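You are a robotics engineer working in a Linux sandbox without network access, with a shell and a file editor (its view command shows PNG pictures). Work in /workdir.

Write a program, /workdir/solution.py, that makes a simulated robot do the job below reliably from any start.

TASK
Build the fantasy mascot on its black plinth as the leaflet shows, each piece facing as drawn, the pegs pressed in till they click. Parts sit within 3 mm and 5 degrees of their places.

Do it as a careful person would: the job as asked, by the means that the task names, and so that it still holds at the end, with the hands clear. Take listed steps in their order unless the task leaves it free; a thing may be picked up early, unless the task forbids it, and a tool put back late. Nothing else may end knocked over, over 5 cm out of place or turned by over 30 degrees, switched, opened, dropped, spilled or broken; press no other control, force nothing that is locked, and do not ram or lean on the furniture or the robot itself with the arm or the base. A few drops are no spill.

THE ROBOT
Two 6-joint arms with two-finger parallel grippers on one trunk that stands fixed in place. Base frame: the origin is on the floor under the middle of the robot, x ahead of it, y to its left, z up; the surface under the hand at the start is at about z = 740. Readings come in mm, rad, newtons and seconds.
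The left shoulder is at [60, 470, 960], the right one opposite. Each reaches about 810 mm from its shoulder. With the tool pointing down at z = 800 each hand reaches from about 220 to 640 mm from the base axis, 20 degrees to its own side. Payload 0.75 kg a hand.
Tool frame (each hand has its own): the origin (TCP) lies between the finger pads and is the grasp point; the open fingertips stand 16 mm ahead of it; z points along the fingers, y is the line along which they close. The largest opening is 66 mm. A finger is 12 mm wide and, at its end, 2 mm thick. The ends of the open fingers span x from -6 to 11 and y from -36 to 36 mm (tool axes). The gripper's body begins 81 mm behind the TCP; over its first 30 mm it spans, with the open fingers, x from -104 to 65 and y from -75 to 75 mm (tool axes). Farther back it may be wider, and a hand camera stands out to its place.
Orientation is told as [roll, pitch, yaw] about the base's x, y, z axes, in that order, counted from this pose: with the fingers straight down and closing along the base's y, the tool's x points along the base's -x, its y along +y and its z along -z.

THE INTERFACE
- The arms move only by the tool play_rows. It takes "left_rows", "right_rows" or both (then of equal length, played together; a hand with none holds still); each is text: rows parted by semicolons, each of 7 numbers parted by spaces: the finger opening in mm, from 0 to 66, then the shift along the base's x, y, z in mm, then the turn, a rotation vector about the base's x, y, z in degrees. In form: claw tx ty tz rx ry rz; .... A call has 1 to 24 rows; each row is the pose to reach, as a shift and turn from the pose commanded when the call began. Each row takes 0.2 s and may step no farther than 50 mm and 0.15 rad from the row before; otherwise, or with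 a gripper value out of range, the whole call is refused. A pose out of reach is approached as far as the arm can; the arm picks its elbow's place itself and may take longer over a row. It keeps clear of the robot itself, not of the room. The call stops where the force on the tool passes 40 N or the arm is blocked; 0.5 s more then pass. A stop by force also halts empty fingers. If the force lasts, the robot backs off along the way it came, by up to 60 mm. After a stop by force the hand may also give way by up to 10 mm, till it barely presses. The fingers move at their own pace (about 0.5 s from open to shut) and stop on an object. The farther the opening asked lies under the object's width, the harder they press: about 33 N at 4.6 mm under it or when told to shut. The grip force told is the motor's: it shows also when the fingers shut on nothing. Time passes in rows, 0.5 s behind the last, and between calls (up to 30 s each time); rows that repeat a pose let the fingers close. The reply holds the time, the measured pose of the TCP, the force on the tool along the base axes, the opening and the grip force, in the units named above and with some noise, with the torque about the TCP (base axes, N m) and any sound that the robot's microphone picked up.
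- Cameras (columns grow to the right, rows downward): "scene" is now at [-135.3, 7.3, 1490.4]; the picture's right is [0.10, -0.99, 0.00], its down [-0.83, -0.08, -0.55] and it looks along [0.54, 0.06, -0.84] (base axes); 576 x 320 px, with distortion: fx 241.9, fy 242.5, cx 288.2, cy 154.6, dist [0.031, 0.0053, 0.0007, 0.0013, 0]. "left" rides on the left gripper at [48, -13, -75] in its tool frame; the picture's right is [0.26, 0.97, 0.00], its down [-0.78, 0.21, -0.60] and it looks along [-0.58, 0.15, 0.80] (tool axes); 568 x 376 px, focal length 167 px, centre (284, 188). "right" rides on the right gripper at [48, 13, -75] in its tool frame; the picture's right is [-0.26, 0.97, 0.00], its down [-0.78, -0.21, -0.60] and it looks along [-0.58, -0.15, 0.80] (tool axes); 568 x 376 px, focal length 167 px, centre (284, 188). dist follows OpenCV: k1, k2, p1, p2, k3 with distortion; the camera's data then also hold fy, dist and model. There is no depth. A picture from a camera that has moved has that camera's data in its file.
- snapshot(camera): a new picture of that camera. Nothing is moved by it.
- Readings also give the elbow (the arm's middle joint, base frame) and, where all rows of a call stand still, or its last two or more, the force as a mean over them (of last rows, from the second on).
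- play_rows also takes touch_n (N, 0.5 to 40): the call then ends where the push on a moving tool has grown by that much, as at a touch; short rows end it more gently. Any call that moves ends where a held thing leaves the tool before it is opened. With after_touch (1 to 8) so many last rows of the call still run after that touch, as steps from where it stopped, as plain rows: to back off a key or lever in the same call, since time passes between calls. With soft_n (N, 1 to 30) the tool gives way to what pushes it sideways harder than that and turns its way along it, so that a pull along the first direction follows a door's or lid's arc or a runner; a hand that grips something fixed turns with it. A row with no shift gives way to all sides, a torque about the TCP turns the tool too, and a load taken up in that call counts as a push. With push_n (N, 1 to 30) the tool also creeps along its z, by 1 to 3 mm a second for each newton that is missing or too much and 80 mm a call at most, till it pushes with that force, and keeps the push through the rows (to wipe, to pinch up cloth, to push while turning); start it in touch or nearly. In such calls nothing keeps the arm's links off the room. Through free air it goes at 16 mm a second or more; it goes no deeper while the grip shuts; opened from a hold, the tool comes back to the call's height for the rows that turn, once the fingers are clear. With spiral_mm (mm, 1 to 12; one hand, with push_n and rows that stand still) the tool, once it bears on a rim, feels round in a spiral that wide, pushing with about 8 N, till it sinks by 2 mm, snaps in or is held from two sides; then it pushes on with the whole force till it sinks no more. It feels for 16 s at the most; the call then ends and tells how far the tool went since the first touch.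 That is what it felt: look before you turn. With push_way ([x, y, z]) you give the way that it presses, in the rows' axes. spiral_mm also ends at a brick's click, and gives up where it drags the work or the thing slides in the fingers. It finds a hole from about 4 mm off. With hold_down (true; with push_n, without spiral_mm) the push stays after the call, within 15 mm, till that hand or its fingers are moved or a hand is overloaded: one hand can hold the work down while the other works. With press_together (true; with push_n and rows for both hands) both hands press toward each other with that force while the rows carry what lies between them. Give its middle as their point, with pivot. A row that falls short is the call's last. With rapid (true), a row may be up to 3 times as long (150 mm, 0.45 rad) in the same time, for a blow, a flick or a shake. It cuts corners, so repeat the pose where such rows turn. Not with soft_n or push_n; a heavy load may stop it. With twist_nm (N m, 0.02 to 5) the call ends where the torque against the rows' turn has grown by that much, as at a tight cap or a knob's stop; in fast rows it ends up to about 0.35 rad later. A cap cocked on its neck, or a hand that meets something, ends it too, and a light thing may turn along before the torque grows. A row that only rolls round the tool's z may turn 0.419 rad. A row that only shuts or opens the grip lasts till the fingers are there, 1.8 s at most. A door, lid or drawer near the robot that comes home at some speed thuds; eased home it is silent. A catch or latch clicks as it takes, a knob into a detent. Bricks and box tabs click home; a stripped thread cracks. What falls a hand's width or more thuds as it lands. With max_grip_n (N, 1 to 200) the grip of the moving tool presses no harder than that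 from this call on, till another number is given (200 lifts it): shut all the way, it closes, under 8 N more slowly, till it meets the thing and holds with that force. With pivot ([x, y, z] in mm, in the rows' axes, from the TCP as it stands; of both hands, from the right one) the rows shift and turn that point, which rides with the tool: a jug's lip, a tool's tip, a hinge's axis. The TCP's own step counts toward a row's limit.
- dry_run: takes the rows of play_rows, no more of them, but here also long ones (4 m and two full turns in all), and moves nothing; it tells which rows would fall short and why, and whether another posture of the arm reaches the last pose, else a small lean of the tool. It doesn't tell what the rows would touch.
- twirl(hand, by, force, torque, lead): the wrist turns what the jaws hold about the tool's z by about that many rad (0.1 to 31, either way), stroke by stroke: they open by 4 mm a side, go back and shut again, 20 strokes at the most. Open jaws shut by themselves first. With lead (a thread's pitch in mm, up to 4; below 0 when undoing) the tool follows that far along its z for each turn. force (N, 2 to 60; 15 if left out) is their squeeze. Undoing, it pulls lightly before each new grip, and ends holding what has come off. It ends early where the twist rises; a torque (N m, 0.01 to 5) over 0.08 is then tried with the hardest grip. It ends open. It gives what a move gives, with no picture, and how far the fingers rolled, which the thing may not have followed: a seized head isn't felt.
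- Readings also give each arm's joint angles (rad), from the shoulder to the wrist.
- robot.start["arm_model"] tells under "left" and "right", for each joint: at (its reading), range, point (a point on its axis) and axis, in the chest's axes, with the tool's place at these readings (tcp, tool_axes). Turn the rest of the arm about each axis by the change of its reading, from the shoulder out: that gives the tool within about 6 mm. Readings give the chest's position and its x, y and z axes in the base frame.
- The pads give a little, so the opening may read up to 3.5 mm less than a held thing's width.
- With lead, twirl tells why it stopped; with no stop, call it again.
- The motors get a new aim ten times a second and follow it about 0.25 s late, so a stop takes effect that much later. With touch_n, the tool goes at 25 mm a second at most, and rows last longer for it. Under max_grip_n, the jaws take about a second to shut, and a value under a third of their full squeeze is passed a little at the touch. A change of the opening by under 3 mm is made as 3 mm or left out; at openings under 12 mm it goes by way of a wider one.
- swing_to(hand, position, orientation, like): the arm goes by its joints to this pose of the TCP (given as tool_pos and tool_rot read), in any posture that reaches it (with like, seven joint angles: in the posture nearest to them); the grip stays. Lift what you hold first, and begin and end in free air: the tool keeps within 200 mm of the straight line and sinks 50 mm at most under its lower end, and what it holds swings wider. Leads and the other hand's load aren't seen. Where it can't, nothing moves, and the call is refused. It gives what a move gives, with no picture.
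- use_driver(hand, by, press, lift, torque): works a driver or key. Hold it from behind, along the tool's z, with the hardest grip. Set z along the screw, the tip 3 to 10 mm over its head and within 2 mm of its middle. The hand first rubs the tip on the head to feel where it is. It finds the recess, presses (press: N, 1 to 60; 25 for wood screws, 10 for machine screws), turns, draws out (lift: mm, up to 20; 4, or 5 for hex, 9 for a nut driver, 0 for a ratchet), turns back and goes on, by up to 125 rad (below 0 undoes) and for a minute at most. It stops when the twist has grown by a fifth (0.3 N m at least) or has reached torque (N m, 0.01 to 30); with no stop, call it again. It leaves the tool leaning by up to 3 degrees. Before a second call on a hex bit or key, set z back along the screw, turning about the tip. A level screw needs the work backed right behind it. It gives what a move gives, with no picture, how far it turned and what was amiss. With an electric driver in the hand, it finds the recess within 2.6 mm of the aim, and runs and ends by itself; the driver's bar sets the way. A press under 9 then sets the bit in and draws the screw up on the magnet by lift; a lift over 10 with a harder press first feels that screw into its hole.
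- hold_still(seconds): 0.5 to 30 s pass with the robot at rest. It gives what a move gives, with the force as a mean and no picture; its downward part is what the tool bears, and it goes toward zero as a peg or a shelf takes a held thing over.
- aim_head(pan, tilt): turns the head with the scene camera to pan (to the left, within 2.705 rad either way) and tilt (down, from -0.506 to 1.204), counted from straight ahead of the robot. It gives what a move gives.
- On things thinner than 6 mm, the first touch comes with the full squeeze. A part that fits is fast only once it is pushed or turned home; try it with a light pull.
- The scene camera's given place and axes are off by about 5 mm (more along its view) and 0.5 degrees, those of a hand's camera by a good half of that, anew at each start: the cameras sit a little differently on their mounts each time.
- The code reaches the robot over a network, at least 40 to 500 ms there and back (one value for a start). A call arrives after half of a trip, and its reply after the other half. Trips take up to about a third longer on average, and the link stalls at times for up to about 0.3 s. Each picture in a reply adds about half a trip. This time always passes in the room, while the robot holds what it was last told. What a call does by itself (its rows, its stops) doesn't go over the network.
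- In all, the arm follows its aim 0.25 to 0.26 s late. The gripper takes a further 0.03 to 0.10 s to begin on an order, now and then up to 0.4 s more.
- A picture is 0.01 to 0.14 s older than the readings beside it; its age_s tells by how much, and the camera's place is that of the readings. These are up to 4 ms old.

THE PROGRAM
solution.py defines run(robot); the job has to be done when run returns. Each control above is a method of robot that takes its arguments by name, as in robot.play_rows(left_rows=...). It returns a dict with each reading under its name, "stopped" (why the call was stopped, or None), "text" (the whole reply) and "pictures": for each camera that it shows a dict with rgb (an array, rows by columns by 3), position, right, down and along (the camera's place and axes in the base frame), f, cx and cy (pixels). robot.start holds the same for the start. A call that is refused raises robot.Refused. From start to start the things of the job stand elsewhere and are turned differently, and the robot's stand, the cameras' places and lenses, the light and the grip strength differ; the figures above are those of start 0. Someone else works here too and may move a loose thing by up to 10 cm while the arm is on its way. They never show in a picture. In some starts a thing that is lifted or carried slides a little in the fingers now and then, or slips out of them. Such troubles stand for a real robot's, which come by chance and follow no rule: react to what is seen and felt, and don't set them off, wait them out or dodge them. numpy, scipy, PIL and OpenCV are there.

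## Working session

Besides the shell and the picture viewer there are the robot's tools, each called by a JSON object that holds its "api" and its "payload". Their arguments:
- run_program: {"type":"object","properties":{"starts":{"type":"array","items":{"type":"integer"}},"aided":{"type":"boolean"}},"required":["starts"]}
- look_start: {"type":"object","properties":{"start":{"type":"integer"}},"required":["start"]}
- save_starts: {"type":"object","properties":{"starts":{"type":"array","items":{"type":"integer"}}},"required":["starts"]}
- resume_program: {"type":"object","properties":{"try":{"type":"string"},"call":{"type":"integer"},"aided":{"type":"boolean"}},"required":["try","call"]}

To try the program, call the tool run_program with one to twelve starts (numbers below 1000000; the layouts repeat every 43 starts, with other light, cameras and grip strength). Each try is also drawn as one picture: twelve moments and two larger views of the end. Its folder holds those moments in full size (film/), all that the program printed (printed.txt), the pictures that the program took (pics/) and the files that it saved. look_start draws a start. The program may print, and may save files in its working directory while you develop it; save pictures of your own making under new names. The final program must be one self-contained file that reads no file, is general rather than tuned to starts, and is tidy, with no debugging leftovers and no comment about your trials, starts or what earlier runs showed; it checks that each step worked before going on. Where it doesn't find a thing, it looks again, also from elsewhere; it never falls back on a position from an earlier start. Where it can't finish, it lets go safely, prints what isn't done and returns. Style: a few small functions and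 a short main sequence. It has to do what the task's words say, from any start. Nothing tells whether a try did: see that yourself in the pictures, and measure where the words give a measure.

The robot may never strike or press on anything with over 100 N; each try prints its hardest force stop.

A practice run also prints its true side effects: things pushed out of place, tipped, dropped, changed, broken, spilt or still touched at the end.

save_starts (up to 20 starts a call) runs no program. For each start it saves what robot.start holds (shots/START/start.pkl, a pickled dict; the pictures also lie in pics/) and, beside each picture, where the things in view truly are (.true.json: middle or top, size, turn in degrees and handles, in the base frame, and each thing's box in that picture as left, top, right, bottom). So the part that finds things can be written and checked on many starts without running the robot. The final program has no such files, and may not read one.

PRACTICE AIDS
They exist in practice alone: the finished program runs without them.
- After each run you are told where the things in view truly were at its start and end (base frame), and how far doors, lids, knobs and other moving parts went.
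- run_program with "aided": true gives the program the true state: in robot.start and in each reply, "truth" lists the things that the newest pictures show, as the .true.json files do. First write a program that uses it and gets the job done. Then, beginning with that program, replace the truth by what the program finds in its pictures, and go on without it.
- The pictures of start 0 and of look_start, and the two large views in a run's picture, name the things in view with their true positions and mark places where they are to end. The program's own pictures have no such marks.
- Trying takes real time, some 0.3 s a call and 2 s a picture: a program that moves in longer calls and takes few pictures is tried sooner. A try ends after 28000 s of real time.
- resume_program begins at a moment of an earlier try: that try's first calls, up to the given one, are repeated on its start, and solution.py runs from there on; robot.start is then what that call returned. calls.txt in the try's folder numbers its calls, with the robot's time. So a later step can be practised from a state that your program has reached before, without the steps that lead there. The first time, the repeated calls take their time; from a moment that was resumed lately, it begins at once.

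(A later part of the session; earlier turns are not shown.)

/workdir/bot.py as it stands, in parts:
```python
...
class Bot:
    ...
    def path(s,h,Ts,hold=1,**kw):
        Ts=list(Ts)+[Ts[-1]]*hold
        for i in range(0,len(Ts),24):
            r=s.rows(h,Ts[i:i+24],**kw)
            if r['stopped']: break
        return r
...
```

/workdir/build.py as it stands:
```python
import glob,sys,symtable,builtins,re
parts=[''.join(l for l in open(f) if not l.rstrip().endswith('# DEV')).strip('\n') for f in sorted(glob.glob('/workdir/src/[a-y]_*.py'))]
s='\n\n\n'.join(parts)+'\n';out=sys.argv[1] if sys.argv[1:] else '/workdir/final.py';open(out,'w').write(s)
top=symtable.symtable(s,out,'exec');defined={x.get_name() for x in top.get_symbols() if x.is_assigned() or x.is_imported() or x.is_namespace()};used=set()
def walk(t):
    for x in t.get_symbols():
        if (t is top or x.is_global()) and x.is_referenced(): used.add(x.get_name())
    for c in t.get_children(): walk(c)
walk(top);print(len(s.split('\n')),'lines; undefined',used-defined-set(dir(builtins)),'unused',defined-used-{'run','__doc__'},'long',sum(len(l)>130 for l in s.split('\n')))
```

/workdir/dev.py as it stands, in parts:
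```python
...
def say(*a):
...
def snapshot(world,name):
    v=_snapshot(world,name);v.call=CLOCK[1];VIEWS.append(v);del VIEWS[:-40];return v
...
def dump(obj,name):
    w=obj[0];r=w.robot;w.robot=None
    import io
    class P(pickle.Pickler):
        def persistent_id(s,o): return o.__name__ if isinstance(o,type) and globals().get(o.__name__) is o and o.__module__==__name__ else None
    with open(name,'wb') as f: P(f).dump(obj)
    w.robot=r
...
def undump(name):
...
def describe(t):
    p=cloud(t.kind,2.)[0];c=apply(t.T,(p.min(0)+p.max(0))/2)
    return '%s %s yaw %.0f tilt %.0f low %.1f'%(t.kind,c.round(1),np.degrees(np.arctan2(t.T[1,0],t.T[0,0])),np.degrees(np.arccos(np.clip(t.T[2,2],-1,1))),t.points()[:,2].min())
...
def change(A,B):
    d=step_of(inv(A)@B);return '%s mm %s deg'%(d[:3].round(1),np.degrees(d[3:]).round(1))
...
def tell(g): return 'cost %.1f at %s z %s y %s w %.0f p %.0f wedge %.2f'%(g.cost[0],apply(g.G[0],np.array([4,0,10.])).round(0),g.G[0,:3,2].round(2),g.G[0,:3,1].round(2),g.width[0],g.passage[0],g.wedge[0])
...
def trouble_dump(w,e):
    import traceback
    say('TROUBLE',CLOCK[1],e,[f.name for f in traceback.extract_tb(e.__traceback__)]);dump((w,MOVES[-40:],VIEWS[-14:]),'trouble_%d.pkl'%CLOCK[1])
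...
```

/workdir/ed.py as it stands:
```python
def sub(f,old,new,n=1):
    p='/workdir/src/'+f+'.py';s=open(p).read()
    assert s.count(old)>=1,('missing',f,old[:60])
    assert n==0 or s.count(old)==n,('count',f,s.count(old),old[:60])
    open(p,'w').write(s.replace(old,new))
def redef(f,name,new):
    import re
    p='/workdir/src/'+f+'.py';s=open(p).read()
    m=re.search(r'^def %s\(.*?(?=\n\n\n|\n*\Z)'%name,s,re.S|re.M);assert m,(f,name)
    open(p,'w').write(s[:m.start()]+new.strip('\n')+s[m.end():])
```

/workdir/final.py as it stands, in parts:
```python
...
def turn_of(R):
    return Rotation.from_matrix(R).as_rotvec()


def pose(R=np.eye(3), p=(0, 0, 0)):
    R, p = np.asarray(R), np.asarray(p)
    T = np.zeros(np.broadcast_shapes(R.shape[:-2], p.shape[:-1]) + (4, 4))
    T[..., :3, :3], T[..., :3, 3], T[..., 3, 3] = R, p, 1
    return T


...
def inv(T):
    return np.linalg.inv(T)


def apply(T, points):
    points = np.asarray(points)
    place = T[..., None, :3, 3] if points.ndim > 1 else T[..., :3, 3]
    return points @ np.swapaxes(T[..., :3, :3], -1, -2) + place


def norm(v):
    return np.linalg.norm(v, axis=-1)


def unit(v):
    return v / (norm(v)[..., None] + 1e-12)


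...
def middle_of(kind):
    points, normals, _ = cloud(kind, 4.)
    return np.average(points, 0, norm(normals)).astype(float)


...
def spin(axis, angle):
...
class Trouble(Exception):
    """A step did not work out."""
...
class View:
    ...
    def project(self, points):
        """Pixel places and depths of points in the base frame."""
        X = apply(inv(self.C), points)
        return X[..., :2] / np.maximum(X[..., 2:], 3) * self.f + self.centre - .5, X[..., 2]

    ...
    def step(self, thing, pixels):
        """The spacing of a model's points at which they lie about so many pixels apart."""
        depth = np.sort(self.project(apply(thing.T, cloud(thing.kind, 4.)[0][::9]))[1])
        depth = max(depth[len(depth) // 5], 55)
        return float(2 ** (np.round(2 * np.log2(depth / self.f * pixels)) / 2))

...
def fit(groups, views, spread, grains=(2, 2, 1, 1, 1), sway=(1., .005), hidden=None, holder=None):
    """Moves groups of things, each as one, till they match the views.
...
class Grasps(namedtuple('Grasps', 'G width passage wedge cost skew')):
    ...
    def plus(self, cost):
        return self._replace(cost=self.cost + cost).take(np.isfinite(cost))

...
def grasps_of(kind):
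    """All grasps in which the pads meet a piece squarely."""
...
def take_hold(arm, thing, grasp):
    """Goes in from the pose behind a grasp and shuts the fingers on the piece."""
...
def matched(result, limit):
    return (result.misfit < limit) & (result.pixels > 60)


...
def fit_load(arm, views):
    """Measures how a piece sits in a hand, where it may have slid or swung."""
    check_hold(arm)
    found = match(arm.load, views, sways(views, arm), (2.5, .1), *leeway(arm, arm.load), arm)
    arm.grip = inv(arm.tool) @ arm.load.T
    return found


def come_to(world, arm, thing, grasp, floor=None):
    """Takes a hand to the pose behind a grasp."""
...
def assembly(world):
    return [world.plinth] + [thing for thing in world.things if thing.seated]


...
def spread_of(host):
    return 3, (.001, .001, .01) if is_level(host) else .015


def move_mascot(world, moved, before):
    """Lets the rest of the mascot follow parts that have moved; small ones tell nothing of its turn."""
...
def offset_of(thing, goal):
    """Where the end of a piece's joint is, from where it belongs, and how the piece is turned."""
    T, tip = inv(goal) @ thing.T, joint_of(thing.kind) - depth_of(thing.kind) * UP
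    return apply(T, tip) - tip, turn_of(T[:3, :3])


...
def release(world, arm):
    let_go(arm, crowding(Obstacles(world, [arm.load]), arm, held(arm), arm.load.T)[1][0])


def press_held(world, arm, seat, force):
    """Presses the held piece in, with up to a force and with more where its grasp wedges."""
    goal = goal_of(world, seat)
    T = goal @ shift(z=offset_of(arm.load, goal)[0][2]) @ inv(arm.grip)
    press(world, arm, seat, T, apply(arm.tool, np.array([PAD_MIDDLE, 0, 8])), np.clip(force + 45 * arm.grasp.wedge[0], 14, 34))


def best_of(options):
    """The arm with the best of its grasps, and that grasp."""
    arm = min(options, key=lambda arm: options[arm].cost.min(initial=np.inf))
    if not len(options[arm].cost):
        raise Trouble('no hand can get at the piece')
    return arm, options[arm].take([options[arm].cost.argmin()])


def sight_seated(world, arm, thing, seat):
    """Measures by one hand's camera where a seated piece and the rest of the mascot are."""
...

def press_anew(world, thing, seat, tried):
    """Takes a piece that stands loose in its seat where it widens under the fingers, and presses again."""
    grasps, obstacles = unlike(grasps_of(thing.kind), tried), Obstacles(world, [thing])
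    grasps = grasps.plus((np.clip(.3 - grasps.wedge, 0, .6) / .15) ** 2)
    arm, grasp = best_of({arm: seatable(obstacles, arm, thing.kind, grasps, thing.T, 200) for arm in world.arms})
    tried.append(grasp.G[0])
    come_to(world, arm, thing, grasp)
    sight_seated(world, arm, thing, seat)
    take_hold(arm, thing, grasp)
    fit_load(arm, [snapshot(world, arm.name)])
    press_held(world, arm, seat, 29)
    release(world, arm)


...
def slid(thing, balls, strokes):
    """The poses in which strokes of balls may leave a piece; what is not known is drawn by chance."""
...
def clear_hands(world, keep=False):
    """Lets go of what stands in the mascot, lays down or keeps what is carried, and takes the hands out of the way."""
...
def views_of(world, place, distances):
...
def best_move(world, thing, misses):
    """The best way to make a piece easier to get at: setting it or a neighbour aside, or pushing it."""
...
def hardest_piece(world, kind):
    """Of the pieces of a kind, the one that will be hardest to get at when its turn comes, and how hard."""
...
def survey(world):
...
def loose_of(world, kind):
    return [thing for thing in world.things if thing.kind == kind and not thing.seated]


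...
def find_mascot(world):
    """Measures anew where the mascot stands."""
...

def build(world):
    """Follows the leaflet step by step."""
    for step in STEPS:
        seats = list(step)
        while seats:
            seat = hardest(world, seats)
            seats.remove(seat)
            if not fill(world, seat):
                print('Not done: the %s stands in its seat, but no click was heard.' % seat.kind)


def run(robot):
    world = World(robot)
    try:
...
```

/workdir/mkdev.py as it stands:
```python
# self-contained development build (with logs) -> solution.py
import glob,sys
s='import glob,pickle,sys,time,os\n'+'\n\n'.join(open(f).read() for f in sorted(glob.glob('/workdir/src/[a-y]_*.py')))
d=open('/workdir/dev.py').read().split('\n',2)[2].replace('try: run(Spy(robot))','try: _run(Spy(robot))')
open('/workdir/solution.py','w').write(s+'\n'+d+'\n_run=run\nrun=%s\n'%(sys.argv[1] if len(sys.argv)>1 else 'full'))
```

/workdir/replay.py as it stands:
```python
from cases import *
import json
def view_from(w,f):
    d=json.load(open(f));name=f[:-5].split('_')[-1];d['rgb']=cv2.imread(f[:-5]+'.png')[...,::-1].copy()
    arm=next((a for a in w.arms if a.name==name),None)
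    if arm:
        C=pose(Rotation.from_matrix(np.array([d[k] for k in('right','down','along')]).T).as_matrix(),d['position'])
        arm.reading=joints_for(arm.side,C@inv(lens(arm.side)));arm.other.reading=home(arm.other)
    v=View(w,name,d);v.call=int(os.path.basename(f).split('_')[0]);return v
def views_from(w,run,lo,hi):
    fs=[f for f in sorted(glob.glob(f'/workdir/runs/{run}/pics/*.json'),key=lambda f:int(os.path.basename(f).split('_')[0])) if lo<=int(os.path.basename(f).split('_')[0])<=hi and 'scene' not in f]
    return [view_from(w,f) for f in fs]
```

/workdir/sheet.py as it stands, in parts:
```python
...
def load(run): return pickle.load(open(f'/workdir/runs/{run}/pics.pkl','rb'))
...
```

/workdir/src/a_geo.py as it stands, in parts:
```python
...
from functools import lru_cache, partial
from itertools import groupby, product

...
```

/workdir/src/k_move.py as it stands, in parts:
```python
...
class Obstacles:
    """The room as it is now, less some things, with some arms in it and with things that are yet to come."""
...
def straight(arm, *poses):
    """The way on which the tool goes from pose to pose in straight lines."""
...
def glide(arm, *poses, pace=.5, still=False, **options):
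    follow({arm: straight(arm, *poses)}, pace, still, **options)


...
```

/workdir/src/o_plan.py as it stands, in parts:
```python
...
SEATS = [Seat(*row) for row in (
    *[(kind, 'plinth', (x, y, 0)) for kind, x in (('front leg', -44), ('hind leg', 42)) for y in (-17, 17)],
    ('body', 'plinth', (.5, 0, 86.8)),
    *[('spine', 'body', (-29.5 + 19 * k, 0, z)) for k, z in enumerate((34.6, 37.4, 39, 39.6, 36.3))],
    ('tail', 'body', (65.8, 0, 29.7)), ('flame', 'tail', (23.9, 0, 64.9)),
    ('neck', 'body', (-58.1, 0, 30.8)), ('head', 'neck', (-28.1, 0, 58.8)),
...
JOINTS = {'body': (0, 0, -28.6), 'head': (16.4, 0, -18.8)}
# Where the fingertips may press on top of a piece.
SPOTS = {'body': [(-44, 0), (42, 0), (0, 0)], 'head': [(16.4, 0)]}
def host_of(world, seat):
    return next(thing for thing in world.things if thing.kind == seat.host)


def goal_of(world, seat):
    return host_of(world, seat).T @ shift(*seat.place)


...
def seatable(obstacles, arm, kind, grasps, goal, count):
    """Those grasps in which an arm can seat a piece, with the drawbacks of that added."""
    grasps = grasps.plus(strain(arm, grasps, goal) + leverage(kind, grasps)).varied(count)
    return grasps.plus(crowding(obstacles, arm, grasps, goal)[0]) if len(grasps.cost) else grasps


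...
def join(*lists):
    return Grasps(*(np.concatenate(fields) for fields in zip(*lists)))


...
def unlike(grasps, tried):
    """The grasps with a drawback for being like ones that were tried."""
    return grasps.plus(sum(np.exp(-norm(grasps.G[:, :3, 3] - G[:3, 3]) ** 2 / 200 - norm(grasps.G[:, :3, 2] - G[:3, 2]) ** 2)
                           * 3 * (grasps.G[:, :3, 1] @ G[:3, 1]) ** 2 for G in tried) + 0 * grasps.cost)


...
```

```bash
cd /workdir && cat > tw3.py <<'EOF'
from replay import *
import sys,pickle,time
TR={'053_start304':{27.5:-4,-10.5:3,8.5:-1,-29.5:0,46.5:-2},'054_start326':{46.5:0,-29.5:2,8.5:0,-10.5:-1,27.5:-1},
'054_start335':{8.5:0,46.5:1,27.5:1,-10.5:1,-29.5:0},'054_start341':{27.5:-2,-10.5:0,8.5:-1,-29.5:-2,46.5:1},
'054_start342':{8.5:5,46.5:0,-29.5:0,-10.5:0,27.5:-2},'054_start346':{27.5:3,-10.5:-2,8.5:0,-29.5:3}}
out=[]
for run in list(TR)[int(sys.argv[1])::2]:
    ck={int(os.path.basename(f)[2:].split('_')[0]):f for f in glob.glob(f'runs/{run}/ck*.pkl')}
    call=lambda k:int(ck[k].split('_')[-1][:-4])
    for k in range(6,14):
        w=undump(ck[k])[0];body=[t for t in w.things if t.kind=='body'][0]
        for a in w.arms: a.load=None
        sp=[t for t in w.things if t.kind=='spine' and t.seated]
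        keep=[t.T for t in sp+[body]]
        for v in views_from(w,run,call(k)-3,call(k+1)-4):
            for t,T in zip(sp+[body],keep): t.T=T
            uv,z=v.project(np.array([t.middle for t in sp]))
            ok=[t for t,u,d in zip(sp,uv,z) if 55<d and norm(t.middle-v.C[:3,3])<200 and 15<u[0]<553 and 15<u[1]<360]
            if not ok: continue
            fit([[body]+sp],[v],[(3,(.001,.001,.01))],(3,2,1.4),(1.5,.005))
            xs=[(inv(body.T)@t.T)[0,3] for t in ok]
            for t in ok: t.T=pose(body.T[:3,:3],t.T[:3,3])
            r=fit([[t] for t in ok],[v],[(1,(.02,.02,.15))]*len(ok),(1.4,1,1,.7,.7,.7,.7,.7),(.01,.0001))
            for i,(t,x) in enumerate(zip(ok,xs)):
                key=min(TR[run],key=lambda q:abs(q-x))
                if abs(key-x)<4:
                    e=apply(inv(t.T),v.C[:3,3])-middle_of('spine')
                    out.append((int(run[-3:]),key,v.call,TR[run][key],np.degrees(turn_of((inv(body.T)@t.T)[:3,:3])[2]),np.degrees(r.covariance[6*i+5,6*i+5]**.5),r.misfit[i],r.pixels[i],*unit(e),norm(e)))
pickle.dump(out,open('/tmp/tw%s.pkl'%sys.argv[1],'wb'))
EOF
export OMP_NUM_THREADS=1 OPENBLAS_NUM_THREADS=1; time (python3 tw3.py 0 2>&1 | tail -3 & python3 tw3.py 1 2>&1 | tail -3; wait); cat > tw4.py <<'EOF'
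import pickle,numpy as np
np.set_printoptions(precision=2,suppress=True,linewidth=200)
d=np.array(pickle.load(open('/tmp/tw0.pkl','rb'))+pickle.load(open('/tmp/tw1.pkl','rb')))
print(len(d));d=d[(d[:,6]<.25)&(d[:,7]>60)];print(len(d))
e=d[:,4]-d[:,3]
def rep(n,m):
    if m.sum()>2: print(n,m.sum(),'mean %.2f sd %.2f sigma %.2f px %d dist %d'%(e[m].mean(),e[m].std(),np.median(d[m,5]),np.median(d[m,7]),np.median(d[m,11])))
for lo,hi in((0,1),(1,1.5),(1.5,2),(2,3),(3,9)): rep('sig %s'%lo,(d[:,5]>=lo)&(d[:,5]<hi))
for lo,hi in((-1,-.7),(-.7,-.4),(-.4,-.15),(-.15,.15),(.15,.4),(.4,.7),(.7,1)):
    for a,b in((-1,-.3),(-.3,.3),(.3,1)): rep('y %s x %s'%(lo,a),(d[:,9]>=lo)&(d[:,9]<hi)&(d[:,8]>=a)&(d[:,8]<b))
for run in np.unique(d[:,0]):
    for k in np.unique(d[d[:,0]==run,1]):
        m=(d[:,0]==run)&(d[:,1]==k);wt=1/(d[m,5]**2+.5)
        print(int(run),k,'truth',d[m,3][0],'n',m.sum(),'est %.1f'%((d[m,4]*wt).sum()/wt.sum()),d[m,4][:12].round(1))
EOF
python3 tw4.py
```

```text
1239
638
sig 0 103 mean -0.20 sd 0.62 sigma 0.77 px 1401 dist 119
sig 1 144 mean -0.19 sd 0.96 sigma 1.27 px 818 dist 124
sig 1.5 113 mean -0.04 sd 1.37 sigma 1.73 px 470 dist 130
sig 2 161 mean 0.14 sd 1.79 sigma 2.40 px 272 dist 139
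sig 3 117 mean 0.18 sd 2.16 sigma 3.87 px 183 dist 151
y -1 x -1 20 mean -0.98 sd 0.94 sigma 1.01 px 1300 dist 115
y -1 x -0.3 56 mean -0.48 sd 1.22 sigma 1.18 px 1081 dist 123
y -1 x 0.3 58 mean 0.38 sd 1.73 sigma 1.98 px 661 dist 132
y -0.7 x -1 31 mean 0.40 sd 1.21 sigma 1.46 px 561 dist 141
y -0.7 x -0.3 32 mean -0.46 sd 0.38 sigma 0.74 px 1290 dist 131
y -0.7 x 0.3 74 mean 0.35 sd 1.14 sigma 2.47 px 405 dist 160
y -0.4 x -1 7 mean 0.30 sd 1.06 sigma 2.15 px 208 dist 118
y -0.4 x -0.3 5 mean 0.20 sd 0.48 sigma 0.84 px 682 dist 117
y -0.4 x 0.3 15 mean 0.21 sd 2.58 sigma 2.44 px 366 dist 136
y -0.15 x -1 71 mean 0.33 sd 1.50 sigma 2.04 px 266 dist 118
y -0.15 x -0.3 60 mean -0.00 sd 1.56 sigma 2.13 px 250 dist 121
y -0.15 x 0.3 59 mean -0.12 sd 1.77 sigma 3.30 px 226 dist 138
y 0.15 x -1 11 mean 0.98 sd 3.45 sigma 1.62 px 347 dist 147
y 0.15 x 0.3 5 mean 0.15 sd 0.55 sigma 2.36 px 422 dist 124
y 0.4 x -1 51 mean -0.60 sd 1.39 sigma 1.54 px 521 dist 148
y 0.4 x -0.3 5 mean -0.22 sd 0.32 sigma 2.31 px 265 dist 163
y 0.4 x 0.3 11 mean -0.10 sd 0.76 sigma 1.60 px 392 dist 142
y 0.7 x -1 17 mean -0.46 sd 2.12 sigma 2.28 px 556 dist 141
y 0.7 x -0.3 39 mean -0.06 sd 0.48 sigma 1.14 px 1177 dist 124
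y 0.7 x 0.3 9 mean -0.11 sd 0.86 sigma 1.33 px 810 dist 124
304 -29.5 truth 0.0 n 14 est -0.0 [ 2.   1.4  0.  -0.1 -0.7  2.   1.8 -0.6  0.8  0.7 -0.4  0. ]
304 -10.5 truth 3.0 n 22 est 2.9 [1.7 3.8 1.6 4.1 0.9 4.2 6.1 2.  2.6 4.7 3.7 2.4]
304 8.5 truth -1.0 n 38 est -1.0 [-1.7 -0.7  0.4 -0.8  0.1 -0.9 -0.5 -1.7  0.3  5.8  0.7 -2.5]
304 27.5 truth -4.0 n 28 est -3.1 [ 3.  -3.2 -3.5 -2.5 -3.8 -4.  -2.7 -4.2 -2.2 -3.5 -3.  -3.3]
304 46.5 truth -2.0 n 12 est -2.7 [ 2.  -2.6 -2.8 -0.9 -0.9 -2.3 -2.9 -2.6 -3.9 -3.1 -3.5 -1.9]
326 -29.5 truth 2.0 n 37 est 1.3 [ 1.2  3.1  3.5  1.6 -0.3 -0.1  2.8  0.6  1.3  1.3  0.7  0.9]
326 -10.5 truth -1.0 n 13 est -0.4 [ 2.6 -0.7  0.  -1.4  0.9  0.9  1.4 -0.2 -0.5 -0.4 -0.8 -1.3]
326 8.5 truth 0.0 n 29 est -0.1 [-0.4  0.2 -0.2 -0.1  0.1 -0.  -2.8 -1.8 -0.1 -1.  -0.7 -0.5]
326 27.5 truth -1.0 n 16 est -1.2 [-1.  -4.1 -1.4 -0.3  0.  -0.4  0.5 -1.8 -1.8 -0.1 -0.3 -0.5]
326 46.5 truth 0.0 n 33 est -0.2 [ 1.5  0.1 -0.5 -1.2 -1.9  0.2  1.2  4.1  1.2 -0.4  2.1 -1.6]
335 -29.5 truth 0.0 n 9 est -0.6 [-0.3 -1.5  0.3 -1.7 -0.3 -3.7  0.7 -1.9 -0.9]
335 -10.5 truth 1.0 n 21 est 0.4 [-3.  -1.5 -0.6  0.2 -0.1  0.1  0.7  0.9  0.8  0.7  0.7  1. ]
335 8.5 truth 0.0 n 35 est -0.1 [-0.9 -0.9 -1.7  0.2  0.2  0.2  0.9  0.6  1.2 -0.6  0.3 -0.2]
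335 27.5 truth 1.0 n 8 est 1.0 [ 1.  12.5 -0.2  1.2  2.  -1.   0.4 -0. ]
335 46.5 truth 1.0 n 37 est 0.7 [-0.4  0.3  1.6  1.1  1.8  1.3 -0.8  2.9  3.   2.7 -0.5  0.6]
341 -29.5 truth -2.0 n 17 est -1.3 [-0.8 -1.4  1.  -5.6 -3.5  3.9 -2.2 -1.1  1.2  2.8 -1.4  2.6]
341 -10.5 truth 0.0 n 22 est 0.0 [ 3.8  0.   0.  -0.6 -0.1 -0.3  2.3 -1.1  0.1  0.7  0.4 -0.2]
341 8.5 truth -1.0 n 41 est -0.8 [ 0.2 -0.2 -0.8 -0.8  0.3  0.1 -0.9 -3.1 -0.9 -1.6 -1.1 -0.2]
341 27.5 truth -2.0 n 11 est -2.3 [-0.4 -3.  -2.5 -2.4 -2.2 -0.7 -2.2 -2.7 -2.2 -2.3 -2.3]
341 46.5 truth 1.0 n 30 est 0.5 [ 0.3  0.8  0.8 -0.8  0.4  0.5  1.   0.6  1.6  0.5 -0.1 -1.4]
342 -29.5 truth 0.0 n 9 est -0.2 [-1.9 -0.4  0.2 -0.1  0.2 -0.3  0.8  0.6  0.2]
342 -10.5 truth 0.0 n 10 est 0.4 [-0.3  1.1  0.5  1.4 -0.6 -0.3 -0.2 -0.5 -0.9  1.8]
342 8.5 truth 5.0 n 35 est 3.7 [-0.5  1.   0.7  0.1  1.4  1.3  3.2  4.   4.6  4.2  4.3  5. ]
342 27.5 truth -2.0 n 25 est -1.4 [-1.  -2.  -0.3 -0.8 -2.5 -1.4 -0.1 -1.5  0.4 -1.2 -1.6 -0.6]
342 46.5 truth 0.0 n 11 est 0.9 [ 2.7  8.6  1.4 -0.4  0.5  0.   0.9  0.1 -1.3 -2.1  1.5]
346 -29.5 truth 3.0 n 8 est 2.5 [0.9 2.5 0.6 2.  3.1 2.7 3.  2.3]
346 -10.5 truth -2.0 n 17 est -1.8 [-0.8  0.2 -1.7 -3.7 -2.5 -3.  -2.6 -0.8 -0.8 -2.5  2.5  2.2]
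346 8.5 truth 0.0 n 30 est -0.1 [ 0.9  2.  -0.3 -0.2 -0.8 -0.2  0.5  0.6  0.9 -1.   0.3 -1.9]
346 27.5 truth 3.0 n 20 est 3.2 [1.3 3.2 3.  3.9 3.2 3.2 2.6 2.9 2.7 2.9 5.1 3.8]
real	0m59.183s
user	1m54.794s
sys	0m0.854s
```

```bash
cd /workdir && cat > tw5.py <<'EOF'
import pickle,numpy as np
d=np.array(pickle.load(open('/tmp/tw0.pkl','rb'))+pickle.load(open('/tmp/tw1.pkl','rb')))
d=d[(d[:,6]<.25)&(d[:,7]>60)&(d[:,5]<1.9)]
for run,k in ((342,8.5),(342,27.5),(304,27.5),(304,-10.5),(304,46.5),(346,27.5),(346,-29.5),(346,8.5),(326,-29.5),(341,27.5)):
    m=(d[:,0]==run)&(d[:,1]==k)
    print(run,k,d[m,3][0],' '.join('%d:%.1f(%.1f)'%(r[2],r[4],r[5]) for r in d[m][:16]))
EOF
python3 tw5.py; ls runs/053_start304 runs/054_start346 | grep "ck[6-9]\|ck10" | tr '\n' ' '; ./lg 054_start342 1446 1570 "PLAN|PRESSED|TROUBLE|SEAT|in\?|seen|down" 20 200
```

```text
342 8.5 5.0 775:-0.5(1.6) 789:0.7(1.2) 806:1.3(1.8) 828:3.2(1.7) 861:4.6(1.6) 865:4.2(1.2) 870:4.3(1.1) 871:5.0(1.5) 877:4.1(1.1) 906:4.3(1.6) 909:2.8(0.8) 914:3.3(1.2) 918:5.1(1.4) 928:2.7(1.3) 958:3.3(1.3) 969:4.2(1.3)
342 27.5 -2.0 871:-1.0(1.6) 877:-2.0(1.5) 906:-0.8(1.9) 909:-2.5(1.2) 958:-1.5(1.7) 969:-1.2(1.7) 1009:-0.6(1.6) 1018:-1.3(1.5) 1019:-0.7(1.6) 1028:-1.5(0.9) 1035:-1.7(1.0) 1042:-1.5(1.0) 1069:-2.0(1.4) 1133:-1.8(0.5) 1179:-1.1(1.6)
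304 27.5 -4.0 757:-2.5(1.4) 774:-4.2(1.8) 798:-3.5(1.9) 801:-3.0(1.1) 807:-3.3(1.7) 818:-3.0(1.0) 862:-3.6(0.8) 864:-3.2(1.8) 872:-3.8(1.7) 936:-2.5(1.7) 989:-3.7(0.6)
304 -10.5 3.0 773:1.7(1.2) 798:1.6(1.4) 801:4.1(1.3) 818:4.2(1.4) 862:2.6(0.5) 872:2.4(1.6) 936:2.5(1.7) 989:3.3(0.4)
304 46.5 -2.0 936:-2.6(1.8) 972:-2.3(1.0) 989:-2.6(0.8) 991:-3.9(1.1) 999:-3.1(1.2) 1013:-3.5(1.1) 1065:-1.9(1.7)
346 27.5 3.0 671:3.2(1.4) 731:3.2(0.9) 733:3.2(1.5) 756:2.9(1.5) 783:2.9(1.2) 851:2.9(0.9) 859:3.6(0.8) 910:3.9(1.2) 915:3.1(0.7) 919:3.1(0.7) 932:3.0(0.7)
346 -29.5 3.0 755:2.5(1.6) 859:2.7(0.5) 893:3.0(1.4) 905:2.3(1.6)
346 8.5 0.0 630:0.9(1.8) 651:-0.3(1.1) 654:-0.2(1.4) 660:-0.8(1.4) 671:-0.2(1.3) 697:0.5(1.0) 702:0.6(1.0) 712:0.9(1.1) 731:0.3(1.3) 733:-1.9(1.5) 738:-0.6(1.3) 745:-0.1(1.2) 746:-0.5(0.9) 755:-0.2(1.3) 783:-0.6(1.1) 851:-0.4(1.5)
326 -29.5 2.0 1008:1.2(1.4) 1020:3.5(1.5) 1069:-0.3(1.9) 1126:-0.1(1.6) 1246:1.7(1.8) 1259:2.4(1.9) 1335:1.4(0.8) 1337:0.5(1.1) 1355:1.0(1.1) 1371:0.9(0.8) 1377:0.3(0.8) 1386:0.4(0.9) 1442:1.2(0.5) 1497:1.6(0.7) 1499:1.9(0.8) 1507:1.8(0.9)
341 27.5 -2.0 1030:-2.5(0.5) 1032:-2.4(0.7) 1037:-2.2(0.7) 1046:-2.2(0.7) 1074:-2.7(0.9) 1076:-2.2(1.0) 1081:-2.3(1.1) 1089:-2.3(1.0)
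ck10_897.pkl ck6_623.pkl ck7_681.pkl ck8_718.pkl ck9_762.pkl ck10_768.pkl ck6_576.pkl ck7_616.pkl ck8_655.pkl ck9_697.pkl [1446 327] SEAT spine clicks 1 True [0.4 0.6 0.5] mm [-0.2 -1. 1.8] deg [8.9 0.6 39.5]
[1446 340] PLAN spine (27.5, 0, 39.6) right 0 burden 0.4 cost 4.3 at [-2. 0. 20.] z [-0.83 0. -0.56] y [0. -1. -0.] w 8 p 9 wedge 0.10 spine [345.6 -223.9 772.1] yaw -88 tilt 1 low 750.2
[1464 340] TROUBLE 772 the spine is not where it was ['fill', 'place', 'fetch', 'pick', 'come_to_loose']
[1484 350] PLAN spine (27.5, 0, 39.6) right 0 burden 2.1 cost 6.1 at [-1. 0. 10.] z [-0.5 0. -0.87] y [0. 1. 0.] w 9 p 9 wedge -0.06 spine [345.9 -265. 772.5] yaw 91 tilt 1 low 750.5
[1556 355] in? True [-0.4 0.2 6.7] [2. 2.2 3.9]
[1558 355] down [-0.408 0.327 1.728] [0.004 0.001 0.006]
[1558 356] seen True [1.165 -0.357 0.513] [-0.003 -0.028 0.001]
[1561 356] PRESSED 9.0 of 21 [-0. 0.04 -1. ] [-0. -0. 0.] [2.2 3.6 6. ] 0.0 1
[1565 356] SEAT spine clicks 1 True [-0.1 0.3 0. ] mm [0.9 -0.3 -1.1] deg [27.4 0.3 39.6]
[1565 366] PLAN spine (-10.5, 0, 37.4) right 0 burden 0.4 cost 4.1 at [-4. 0. 11.] z [-0.71 0. -0.71] y [0. -1. -0.] w 8 p 9 wedge -0.05 spine [344.9 -178.9 772.3] yaw 1 tilt 0 low 750.4
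```

```bash
cd /workdir && cat > e.py <<'EOF'
from ed import *
redef('q_seat','press_anew','''def take_seated(world, thing, seat, grasps, tried):
    """Takes hold of a piece that stands in its seat, in a grasp unlike those tried. Returns the arm."""
    grasps, obstacles = unlike(grasps, tried), Obstacles(world, [thing])
    arm, grasp = best_of({arm: seatable(obstacles, arm, thing.kind, grasps, thing.T, 200) for arm in world.arms})
    say('  ANEW', arm.name, tell(grasp))  # DEV
    tried.append(grasp.G[0])
    come_to(world, arm, thing, grasp)
    sight_seated(world, arm, thing, seat)
    take_hold(arm, thing, grasp)
    return arm


def press_anew(world, thing, seat, tried):
    """Takes a piece that stands loose in its seat where it widens under the fingers, and presses again."""
    grasps = grasps_of(thing.kind)
    arm = take_seated(world, thing, seat, grasps.plus((np.clip(.3 - grasps.wedge, 0, .6) / .15) ** 2), tried)
    fit_load(arm, [snapshot(world, arm.name)])
    press_held(world, arm, seat, 29)
    release(world, arm)


def turn_back(world, thing, seat, angle, tried):
    """Undoes a piece's turn about its peg."""
    grasps = grasps_of(thing.kind)
    arm = take_seated(world, thing, seat, grasps.plus(3 - 3 * np.abs(grasps.G[:, 1, 1])), tried)
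    T = thing.T @ pose(spin(2, -angle)) @ inv(arm.grip)
    for _ in range(2):
        glide(arm, T, pace=.1, still=True)
        say('  turned', change(T, arm.tool), arm.force)  # DEV
    release(world, arm)
''')
sub('s_main','''def build(world):
    """Follows the leaflet step by step."""
''','''def piece_in(world, seat):
    return min(assembly(world), key=lambda thing: norm((thing.T - goal_of(world, seat))[:3, 3]))


def turns_in(world, seats):
    """Measures from above how far the pieces in the seats of one host are turned about their pegs."""
    things = [piece_in(world, seat) for seat in seats]
    host, views = host_of(world, seats[0]), views_of(world, np.mean([thing.middle for thing in things], 0), (115, 150))
    before = {each: each.T for each in [host] + things}
    result = fit([[each] for each in before], views, [spread_of(host)] + [(2, (.02, .02, .1))] * len(things),
                 (2, 1.4, 1, 1, .7, .7, .7, .7), (1.5, .005))
    found = matched(result, .45)
    say('TURNS', seats[-1].kind, len(views), result.misfit, np.degrees([offset_of(thing, goal_of(world, seat))[1][2] for thing, seat in zip(things, seats)]).round(1), 'sigma', np.degrees(np.diag(result.covariance)[5:6 * len(before):6] ** .5).round(1))  # DEV
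    for each in compress(before, ~(found & found[0])):
        each.T = before[each]
    if not found[0]:
        raise Trouble('the %s is not where it was' % host.kind)
    move_mascot(world, [host, *compress(things, found[1:])], before[host])
    return np.array([offset_of(thing, goal_of(world, seat))[1][2] for thing, seat in zip(things, seats)])


def straighten(world, seats):
    """Thin pegs have play in their holes; this turns back the pieces that stand over 3 degrees askew."""
    tried = {seat: [] for seat in seats}
    for _ in range(4):
        try:
            askew = [(seat, angle) for seat, angle in zip(seats, turns_in(world, seats)) if abs(angle) > np.radians(3)]
            if not askew:
                return
            for seat, angle in askew:
                turn_back(world, piece_in(world, seat), seat, angle, tried[seat])
        except (Trouble, ValueError):
            trouble_dump(world, sys.exc_info()[1])  # DEV
            clear_hands(world)
            with suppress(Trouble, ValueError):
                find_mascot(world)
    print('Not sure that each %s stands straight.' % seats[-1].kind.split()[-1])


def build(world):
    """Follows the leaflet step by step."""
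''')
sub('s_main','''no click was heard.' % seat.kind)
''','''no click was heard.' % seat.kind)
        if step[0].kind.endswith(THIN_PEGGED):
            done = SEATS[:SEATS.index(step[-1]) + 1]
            straighten(world, [seat for seat in done if seat.host == step[0].host and seat.kind.endswith(THIN_PEGGED)])
''')
sub('o_plan','''# Where the fingertips may press''','''THIN_PEGGED = ('spine', 'flame', 'horn', 'ear')
# Where the fingertips may press''')
EOF
python3 e.py; grep -n "itertools" src/a_geo.py; sed -i 's/from itertools import /from itertools import compress, /' src/a_geo.py; grep -n "itertools" src/a_geo.py; grep -n "^def weight" -A4 src/a_geo.py; sed -n 125,175p dev.py | cut -c1-220; cat > tk.py <<'EOF'
exec(open('dev.py').read().split("if __name__")[0])
import re,time,sys
np.set_printoptions(precision=2,suppress=True,linewidth=200)
w=undump('runs/054_start339/survey.pkl')[0]
b=loose_of(w,'body')[0]
for k in range(5):
    later=hardest_piece(w,'body')[1];print(describe(b),later,flush=True)
    if later<7: break
    t=time.time();c,th,deed=best_move(w,b,0);print(c,th.kind,deed and deed.func.__name__,time.time()-t)
    if deed.func.__name__!='push':
        if th is b: break
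        w.things.remove(th);continue
    _,arm,_,hands,balls,strokes=deed.args
    print(arm.name,hands.G[0,:3].T.round(2).tolist(),hands.width,strokes)
    b.T=slid(b,balls,strokes)[0]
EOF
python3 tk.py 2>&1 | cut -c1-260 | tail -50
```

```text
10:from itertools import groupby, product
10:from itertools import compress, groupby, product
78:def weight(mm, rad):
79-    return np.diag(np.r_[np.ones(3) * mm, np.ones(3) * rad] ** -2)
80-
81-
82-def box(xs, ys, zs):
    ups=np.array(rest_attitudes(t.kind))[:,2];off=np.degrees(np.arccos(np.clip(ups@t.T[2,:3],-1,1))).min()
    return t.kind!='spine' and (in_rack(w,lowest_of(t)) or lowest_of(t)[2]>TABLE+7 or off>14 and 'horn' not in t.kind)
def medium(robot):
    w=World(Spy(robot))
    try:
        survey(w);clear_site(w);dump((w,),'site.pkl')
        for kind in [t.kind for t in w.things[1:] if odd_pose(w,t)]:
            goal=next(b.T for b in blueprint(w) if b.kind==kind);tried=[]
            for k in range(3):
                t=next((t for t in loose_of(w,kind) if odd_pose(w,t)),None)
                if t is None: break
                P=plan_picks(w,t,goal,tried);say('ODD',describe(t),in_rack(w,lowest_of(t)),P and (P[0][1].name,P[0][3],tell(P[0][2])))
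                try:
                    if P: tried.append(P[0][2].G[0]);set_aside(w,P[0][1],t,P[0][2])
                    else:
                        cost,t,deed=best_move(w,t,k);say('BURDEN',cost,deed and (deed.func.__name__,t.kind))
                        if deed: deed()
                except (Trouble,ValueError) as e:
                    trouble_dump(w,e);clear_hands(w)
                    with suppress(Trouble,ValueError): find_again(w,t)
    finally: dump((w,MOVES),'end.pkl')
body [203.4  99.9 771.3] yaw 83 tilt 0 low 737.6 30.0
18.873414976524327 body push 42.77483892440796
left [[-0.23, 0.96, 0.17], [0.81, 0.28, -0.51], [-0.54, 0.03, -0.84], [204.25, 192.37, 761.74]] [37.03] [[ 40.85 -82.4    0.  ]]
body [213.2  57.7 771.3] yaw 31 tilt 0 low 737.6 1.313818943476573
```

```bash
cd /workdir && python3 build.py && python3 mkdev.py && wc -l solution.py final.py && ls | head -80 && cat src/s_main.py
```

```text
3127 lines; undefined set() unused {'_', 'Seat'} long 5
  3320 solution.py
  3126 final.py
  6446 total
L
__pycache__
bak
bot.py
build.py
cases.py
collect.py
conv.py
data.py
dev.py
e.py
ed.py
exp.py
exp_drag.py
exp_prep.py
export.py
fake.py
final.py
kfit.py
kin.py
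leaf.py
lg
lgs
mb.py
mb2.py
mkdev.py
models
o1.txt
o2.txt
ov.py
pics
ref1.py
replay.py
runs
s1.txt
s2.txt
say.txt
scr.py
seed.py
sfm.py
sheet.py
shots
solution.py
src
start0
stub.py
t.py
t1.py
t10.py
t2.py
t3.py
t4.py
t5.py
t6.py
t7.py
t8.py
t9.py
t_a.py
t_b.py
t_m.py
tcal.py
tcal2.py
tcal3.py
tg.py
tk.py
tm.py
tp.py
tru.py
ts.py
tseat.py
tw.py
tw2.py
tw3.py
tw4.py
tw5.py
unw.py
up.py
v
# ---------------------------------------------------------------- the job


class Job:
    """A seat that is being filled: the piece for it, the grasps tried so far and the clicks heard before."""

    def __init__(self, world, seat):
        self.seat, self.thing, self.tried, self.clicks = seat, None, [], world.clicks
        self.picks = self.presses = self.mishaps = 0


def search(world):
    """Sweeps the table, from other places each time, till no piece is lacking."""
    for spread, limit in ((10, .4), (40, .5), (60, .6)):
        if len(world.things) <= len(SEATS):
            take_stock(world, sweep(world, spread) + peer_behind(world), limit)


def survey(world):
    overview(world)
    sightings = calibrate_arms(world)
    views = sweep(world)
    world.leaflet, world.racks = find_leaflet(views, world.leaflet)[0], find_racks(views)
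    world.berths = list(world.racks)
    world.widen(np.vstack(world.decks()))
    take_stock(world, views + [sighting.view for sighting in sightings])
    find_mascot(world)
    search(world)


def hardest(world, seats):
    """The seat that suffers most if the others are filled before it."""
    def drawback(seat, others):
        obstacles = Obstacles(world, coming=[Thing(other.kind, goal_of(world, other)) for other in others if other is not seat])
        return min(seatable(obstacles, arm, seat.kind, grasps_of(seat.kind), goal_of(world, seat), 100).cost.min(initial=50)
                   for arm in world.arms)
    return seats[0] if len(seats) == 1 else max(seats, key=lambda seat: drawback(seat, seats) - drawback(seat, []))


def loose_of(world, kind):
    return [thing for thing in world.things if thing.kind == kind and not thing.seated]


def fetch(world, job):
    """Picks up a piece for a seat, after making it easier to get at if need be. Returns the arm that holds it."""
    kind, goal = job.seat.kind, goal_of(world, job.seat)
    for count in range(5):
        job.thing, loose = None, loose_of(world, kind)
        if not loose:
            raise Trouble('no %s is to be found' % kind)
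        plans = [(*plan, thing) for thing in loose for plan in plan_picks(world, thing, goal, job.tried)]
        _, arm, grasp, hand_overs, thing = min(plans, key=lambda plan: plan[0], default=(0, None, None, 0, loose[0]))
        burden = np.inf if not plans else 2 * job.picks + liftable(
            Obstacles(world, [thing]), arm, thing, grasp._replace(cost=np.zeros(1)), 1).cost.sum()
        cost, job.thing, deed = best_move(world, thing, job.mishaps) if burden > 9 and count < 4 else (np.inf, thing, None)
        say('BURDEN', burden, cost, describe(thing), deed and (deed.func.__name__, deed.args[1].name, job.thing.kind)) if burden > 6 else 0  # DEV
        if cost + 4 >= burden:
            break
        deed()
        job.picks = 0
    if not plans:
        raise Trouble('no hand can get at the %s' % kind)
    say('PLAN', kind, job.seat.place, arm.name, hand_overs, 'burden %.1f' % burden, tell(grasp), describe(thing))  # DEV
    job.thing, job.picks, job.mishaps = thing, job.picks + 1, 0
    job.tried.append(grasp.G[0])
    pick(world, thing, arm, grasp)
    return arm


def place(world, job):
    """Brings a piece to its seat, puts it in and presses."""
    if holder_of(world) and holder_of(world).load.kind != job.seat.kind:
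        lay_down(world, holder_of(world))
    arm = holder_of(world) or fetch(world, job)
    job.thing = arm.load
    arm = bring(world, arm, goal_of(world, job.seat), job.tried, 3 * job.mishaps)
    insert(world, arm, job.seat)
    if world.clicks == job.clicks:
        job.tried.append(inv(arm.grip))
        press_held(world, arm, job.seat, 24)
    if not job.thing.seated and world.clicks == job.clicks:
        raise Trouble('the %s may have missed its hole' % job.seat.kind)
    release(world, arm)


def press_again(world, job):
    spots, job.presses = SPOTS.get(job.seat.kind), job.presses + 1
    if spots:
        poke(world, job.thing, job.seat, spots[(job.presses - 1) % len(spots)])
    else:
        press_anew(world, job.thing, job.seat, job.tried)


def stands_in_seat(world, job):
    """Whether pictures show the piece in its seat."""
    thing, seat, last, views = job.thing, job.seat, job.thing.T, both_views(world)
    thing.T = goal_of(world, seat)
    seen = measure(world, thing, hosts_of(world, seat), views) or sight_joint(world, thing, seat, views, world.arms)
    say('SEAT', seat.kind, 'clicks', world.clicks - job.clicks, seen, change(goal_of(world, seat), thing.T), (inv(host_of(world, seat).T) @ thing.T)[:3, 3].round(1), 'to plinth', change(world.plinth.T, thing.T))  # DEV
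    thing.seated = seen and entered(thing, goal_of(world, seat))
    if not seen:
        thing.T = last
    return thing.seated


def set_plinth(world, T):
    before, world.plinth.T = world.plinth.T, T
    move_mascot(world, [world.plinth], before)


def find_mascot(world):
    """Measures anew where the mascot stands."""
    anchor, before = [thing for thing in assembly(world) if is_level(thing)][-1], world.plinth.T
    views = views_of(world, anchor.middle, (190, 260))
    if match_host(world, anchor, views):
        return
    for near in (before, None):
        set_plinth(world, find_plinth(views, near)[0])
        if match_host(world, anchor, views):
            return
    set_plinth(world, before)


def recover(world, job):
    """Takes the hands out of the way and finds out how things stand."""
    thing, job.mishaps = job.thing, job.mishaps + 1
    near = thing and norm(thing.middle - apply(goal_of(world, job.seat), middle_of(thing.kind))) < 60
    clear_hands(world, job.mishaps < 3 and thing and thing.kind == job.seat.kind)
    if near:
        thing.seated = False
        find_mascot(world)
    if thing in world.things and not holder_of(world) and not (near and stands_in_seat(world, job)):
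        job.thing = None
        find_again(world, thing)
    if lacking(world, job.seat.kind):
        search(world)


def pressed_home(world, job):
    """Whether a piece that stands in its seat needs no more pressing."""
    return world.clicks > job.clicks or job.seat.kind == 'body'


def fill(world, seat):
    """Fills a seat; after a mishap it goes on from how things stand. Tells whether the piece is pressed home."""
    job = Job(world, seat)
    for _ in range(20):
        try:
            if not (job.thing and job.thing.seated):
                place(world, job)
            elif pressed_home(world, job) or job.presses > 6:
                return pressed_home(world, job)
            else:
                press_again(world, job)
            if not stands_in_seat(world, job):
                raise Trouble('the %s is not in its seat' % seat.kind)
        except (Trouble, ValueError):
            trouble_dump(world, sys.exc_info()[1])  # DEV
            with suppress(Trouble, ValueError):
                recover(world, job)
            if not job.thing and not loose_of(world, seat.kind):
                raise Trouble('no %s is to be found' % seat.kind) from None
    raise Trouble('the %s could not be fitted' % seat.kind)


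def piece_in(world, seat):
    return min(assembly(world), key=lambda thing: norm((thing.T - goal_of(world, seat))[:3, 3]))


def turns_in(world, seats):
    """Measures from above how far the pieces in the seats of one host are turned about their pegs."""
    things = [piece_in(world, seat) for seat in seats]
    host, views = host_of(world, seats[0]), views_of(world, np.mean([thing.middle for thing in things], 0), (115, 150))
    before = {each: each.T for each in [host] + things}
    result = fit([[each] for each in before], views, [spread_of(host)] + [(2, (.02, .02, .1))] * len(things),
                 (2, 1.4, 1, 1, .7, .7, .7, .7), (1.5, .005))
    found = matched(result, .45)
    say('TURNS', seats[-1].kind, len(views), result.misfit, np.degrees([offset_of(thing, goal_of(world, seat))[1][2] for thing, seat in zip(things, seats)]).round(1), 'sigma', np.degrees(np.diag(result.covariance)[5:6 * len(before):6] ** .5).round(1))  # DEV
    for each in compress(before, ~(found & found[0])):
        each.T = before[each]
    if not found[0]:
        raise Trouble('the %s is not where it was' % host.kind)
    move_mascot(world, [host, *compress(things, found[1:])], before[host])
    return np.array([offset_of(thing, goal_of(world, seat))[1][2] for thing, seat in zip(things, seats)])


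def straighten(world, seats):
    """Thin pegs have play in their holes; this turns back the pieces that stand over 3 degrees askew."""
    tried = {seat: [] for seat in seats}
    for _ in range(4):
        try:
            askew = [(seat, angle) for seat, angle in zip(seats, turns_in(world, seats)) if abs(angle) > np.radians(3)]
            if not askew:
                return
            for seat, angle in askew:
                turn_back(world, piece_in(world, seat), seat, angle, tried[seat])
        except (Trouble, ValueError):
            trouble_dump(world, sys.exc_info()[1])  # DEV
            clear_hands(world)
            with suppress(Trouble, ValueError):
                find_mascot(world)
    print('Not sure that each %s stands straight.' % seats[-1].kind.split()[-1])


def build(world):
    """Follows the leaflet step by step."""
    for step in STEPS:
        seats = list(step)
        while seats:
            seat = hardest(world, seats)
            seats.remove(seat)
            if not fill(world, seat):
                print('Not done: the %s stands in its seat, but no click was heard.' % seat.kind)
        if step[0].kind.endswith(THIN_PEGGED):
            done = SEATS[:SEATS.index(step[-1]) + 1]
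            straighten(world, [seat for seat in done if seat.host == step[0].host and seat.kind.endswith(THIN_PEGGED)])


def run(robot):
    world = World(robot)
    try:
        survey(world)
        clear_site(world)
        build(world)
    except (Trouble, ValueError) as trouble:
        fitted = sum(thing.seated for thing in world.things)
        print('Not done: %s, so only %d of the %d pieces are fitted.' % (trouble, fitted, len(SEATS)))
    if world.things:
        clear_hands(world)
```

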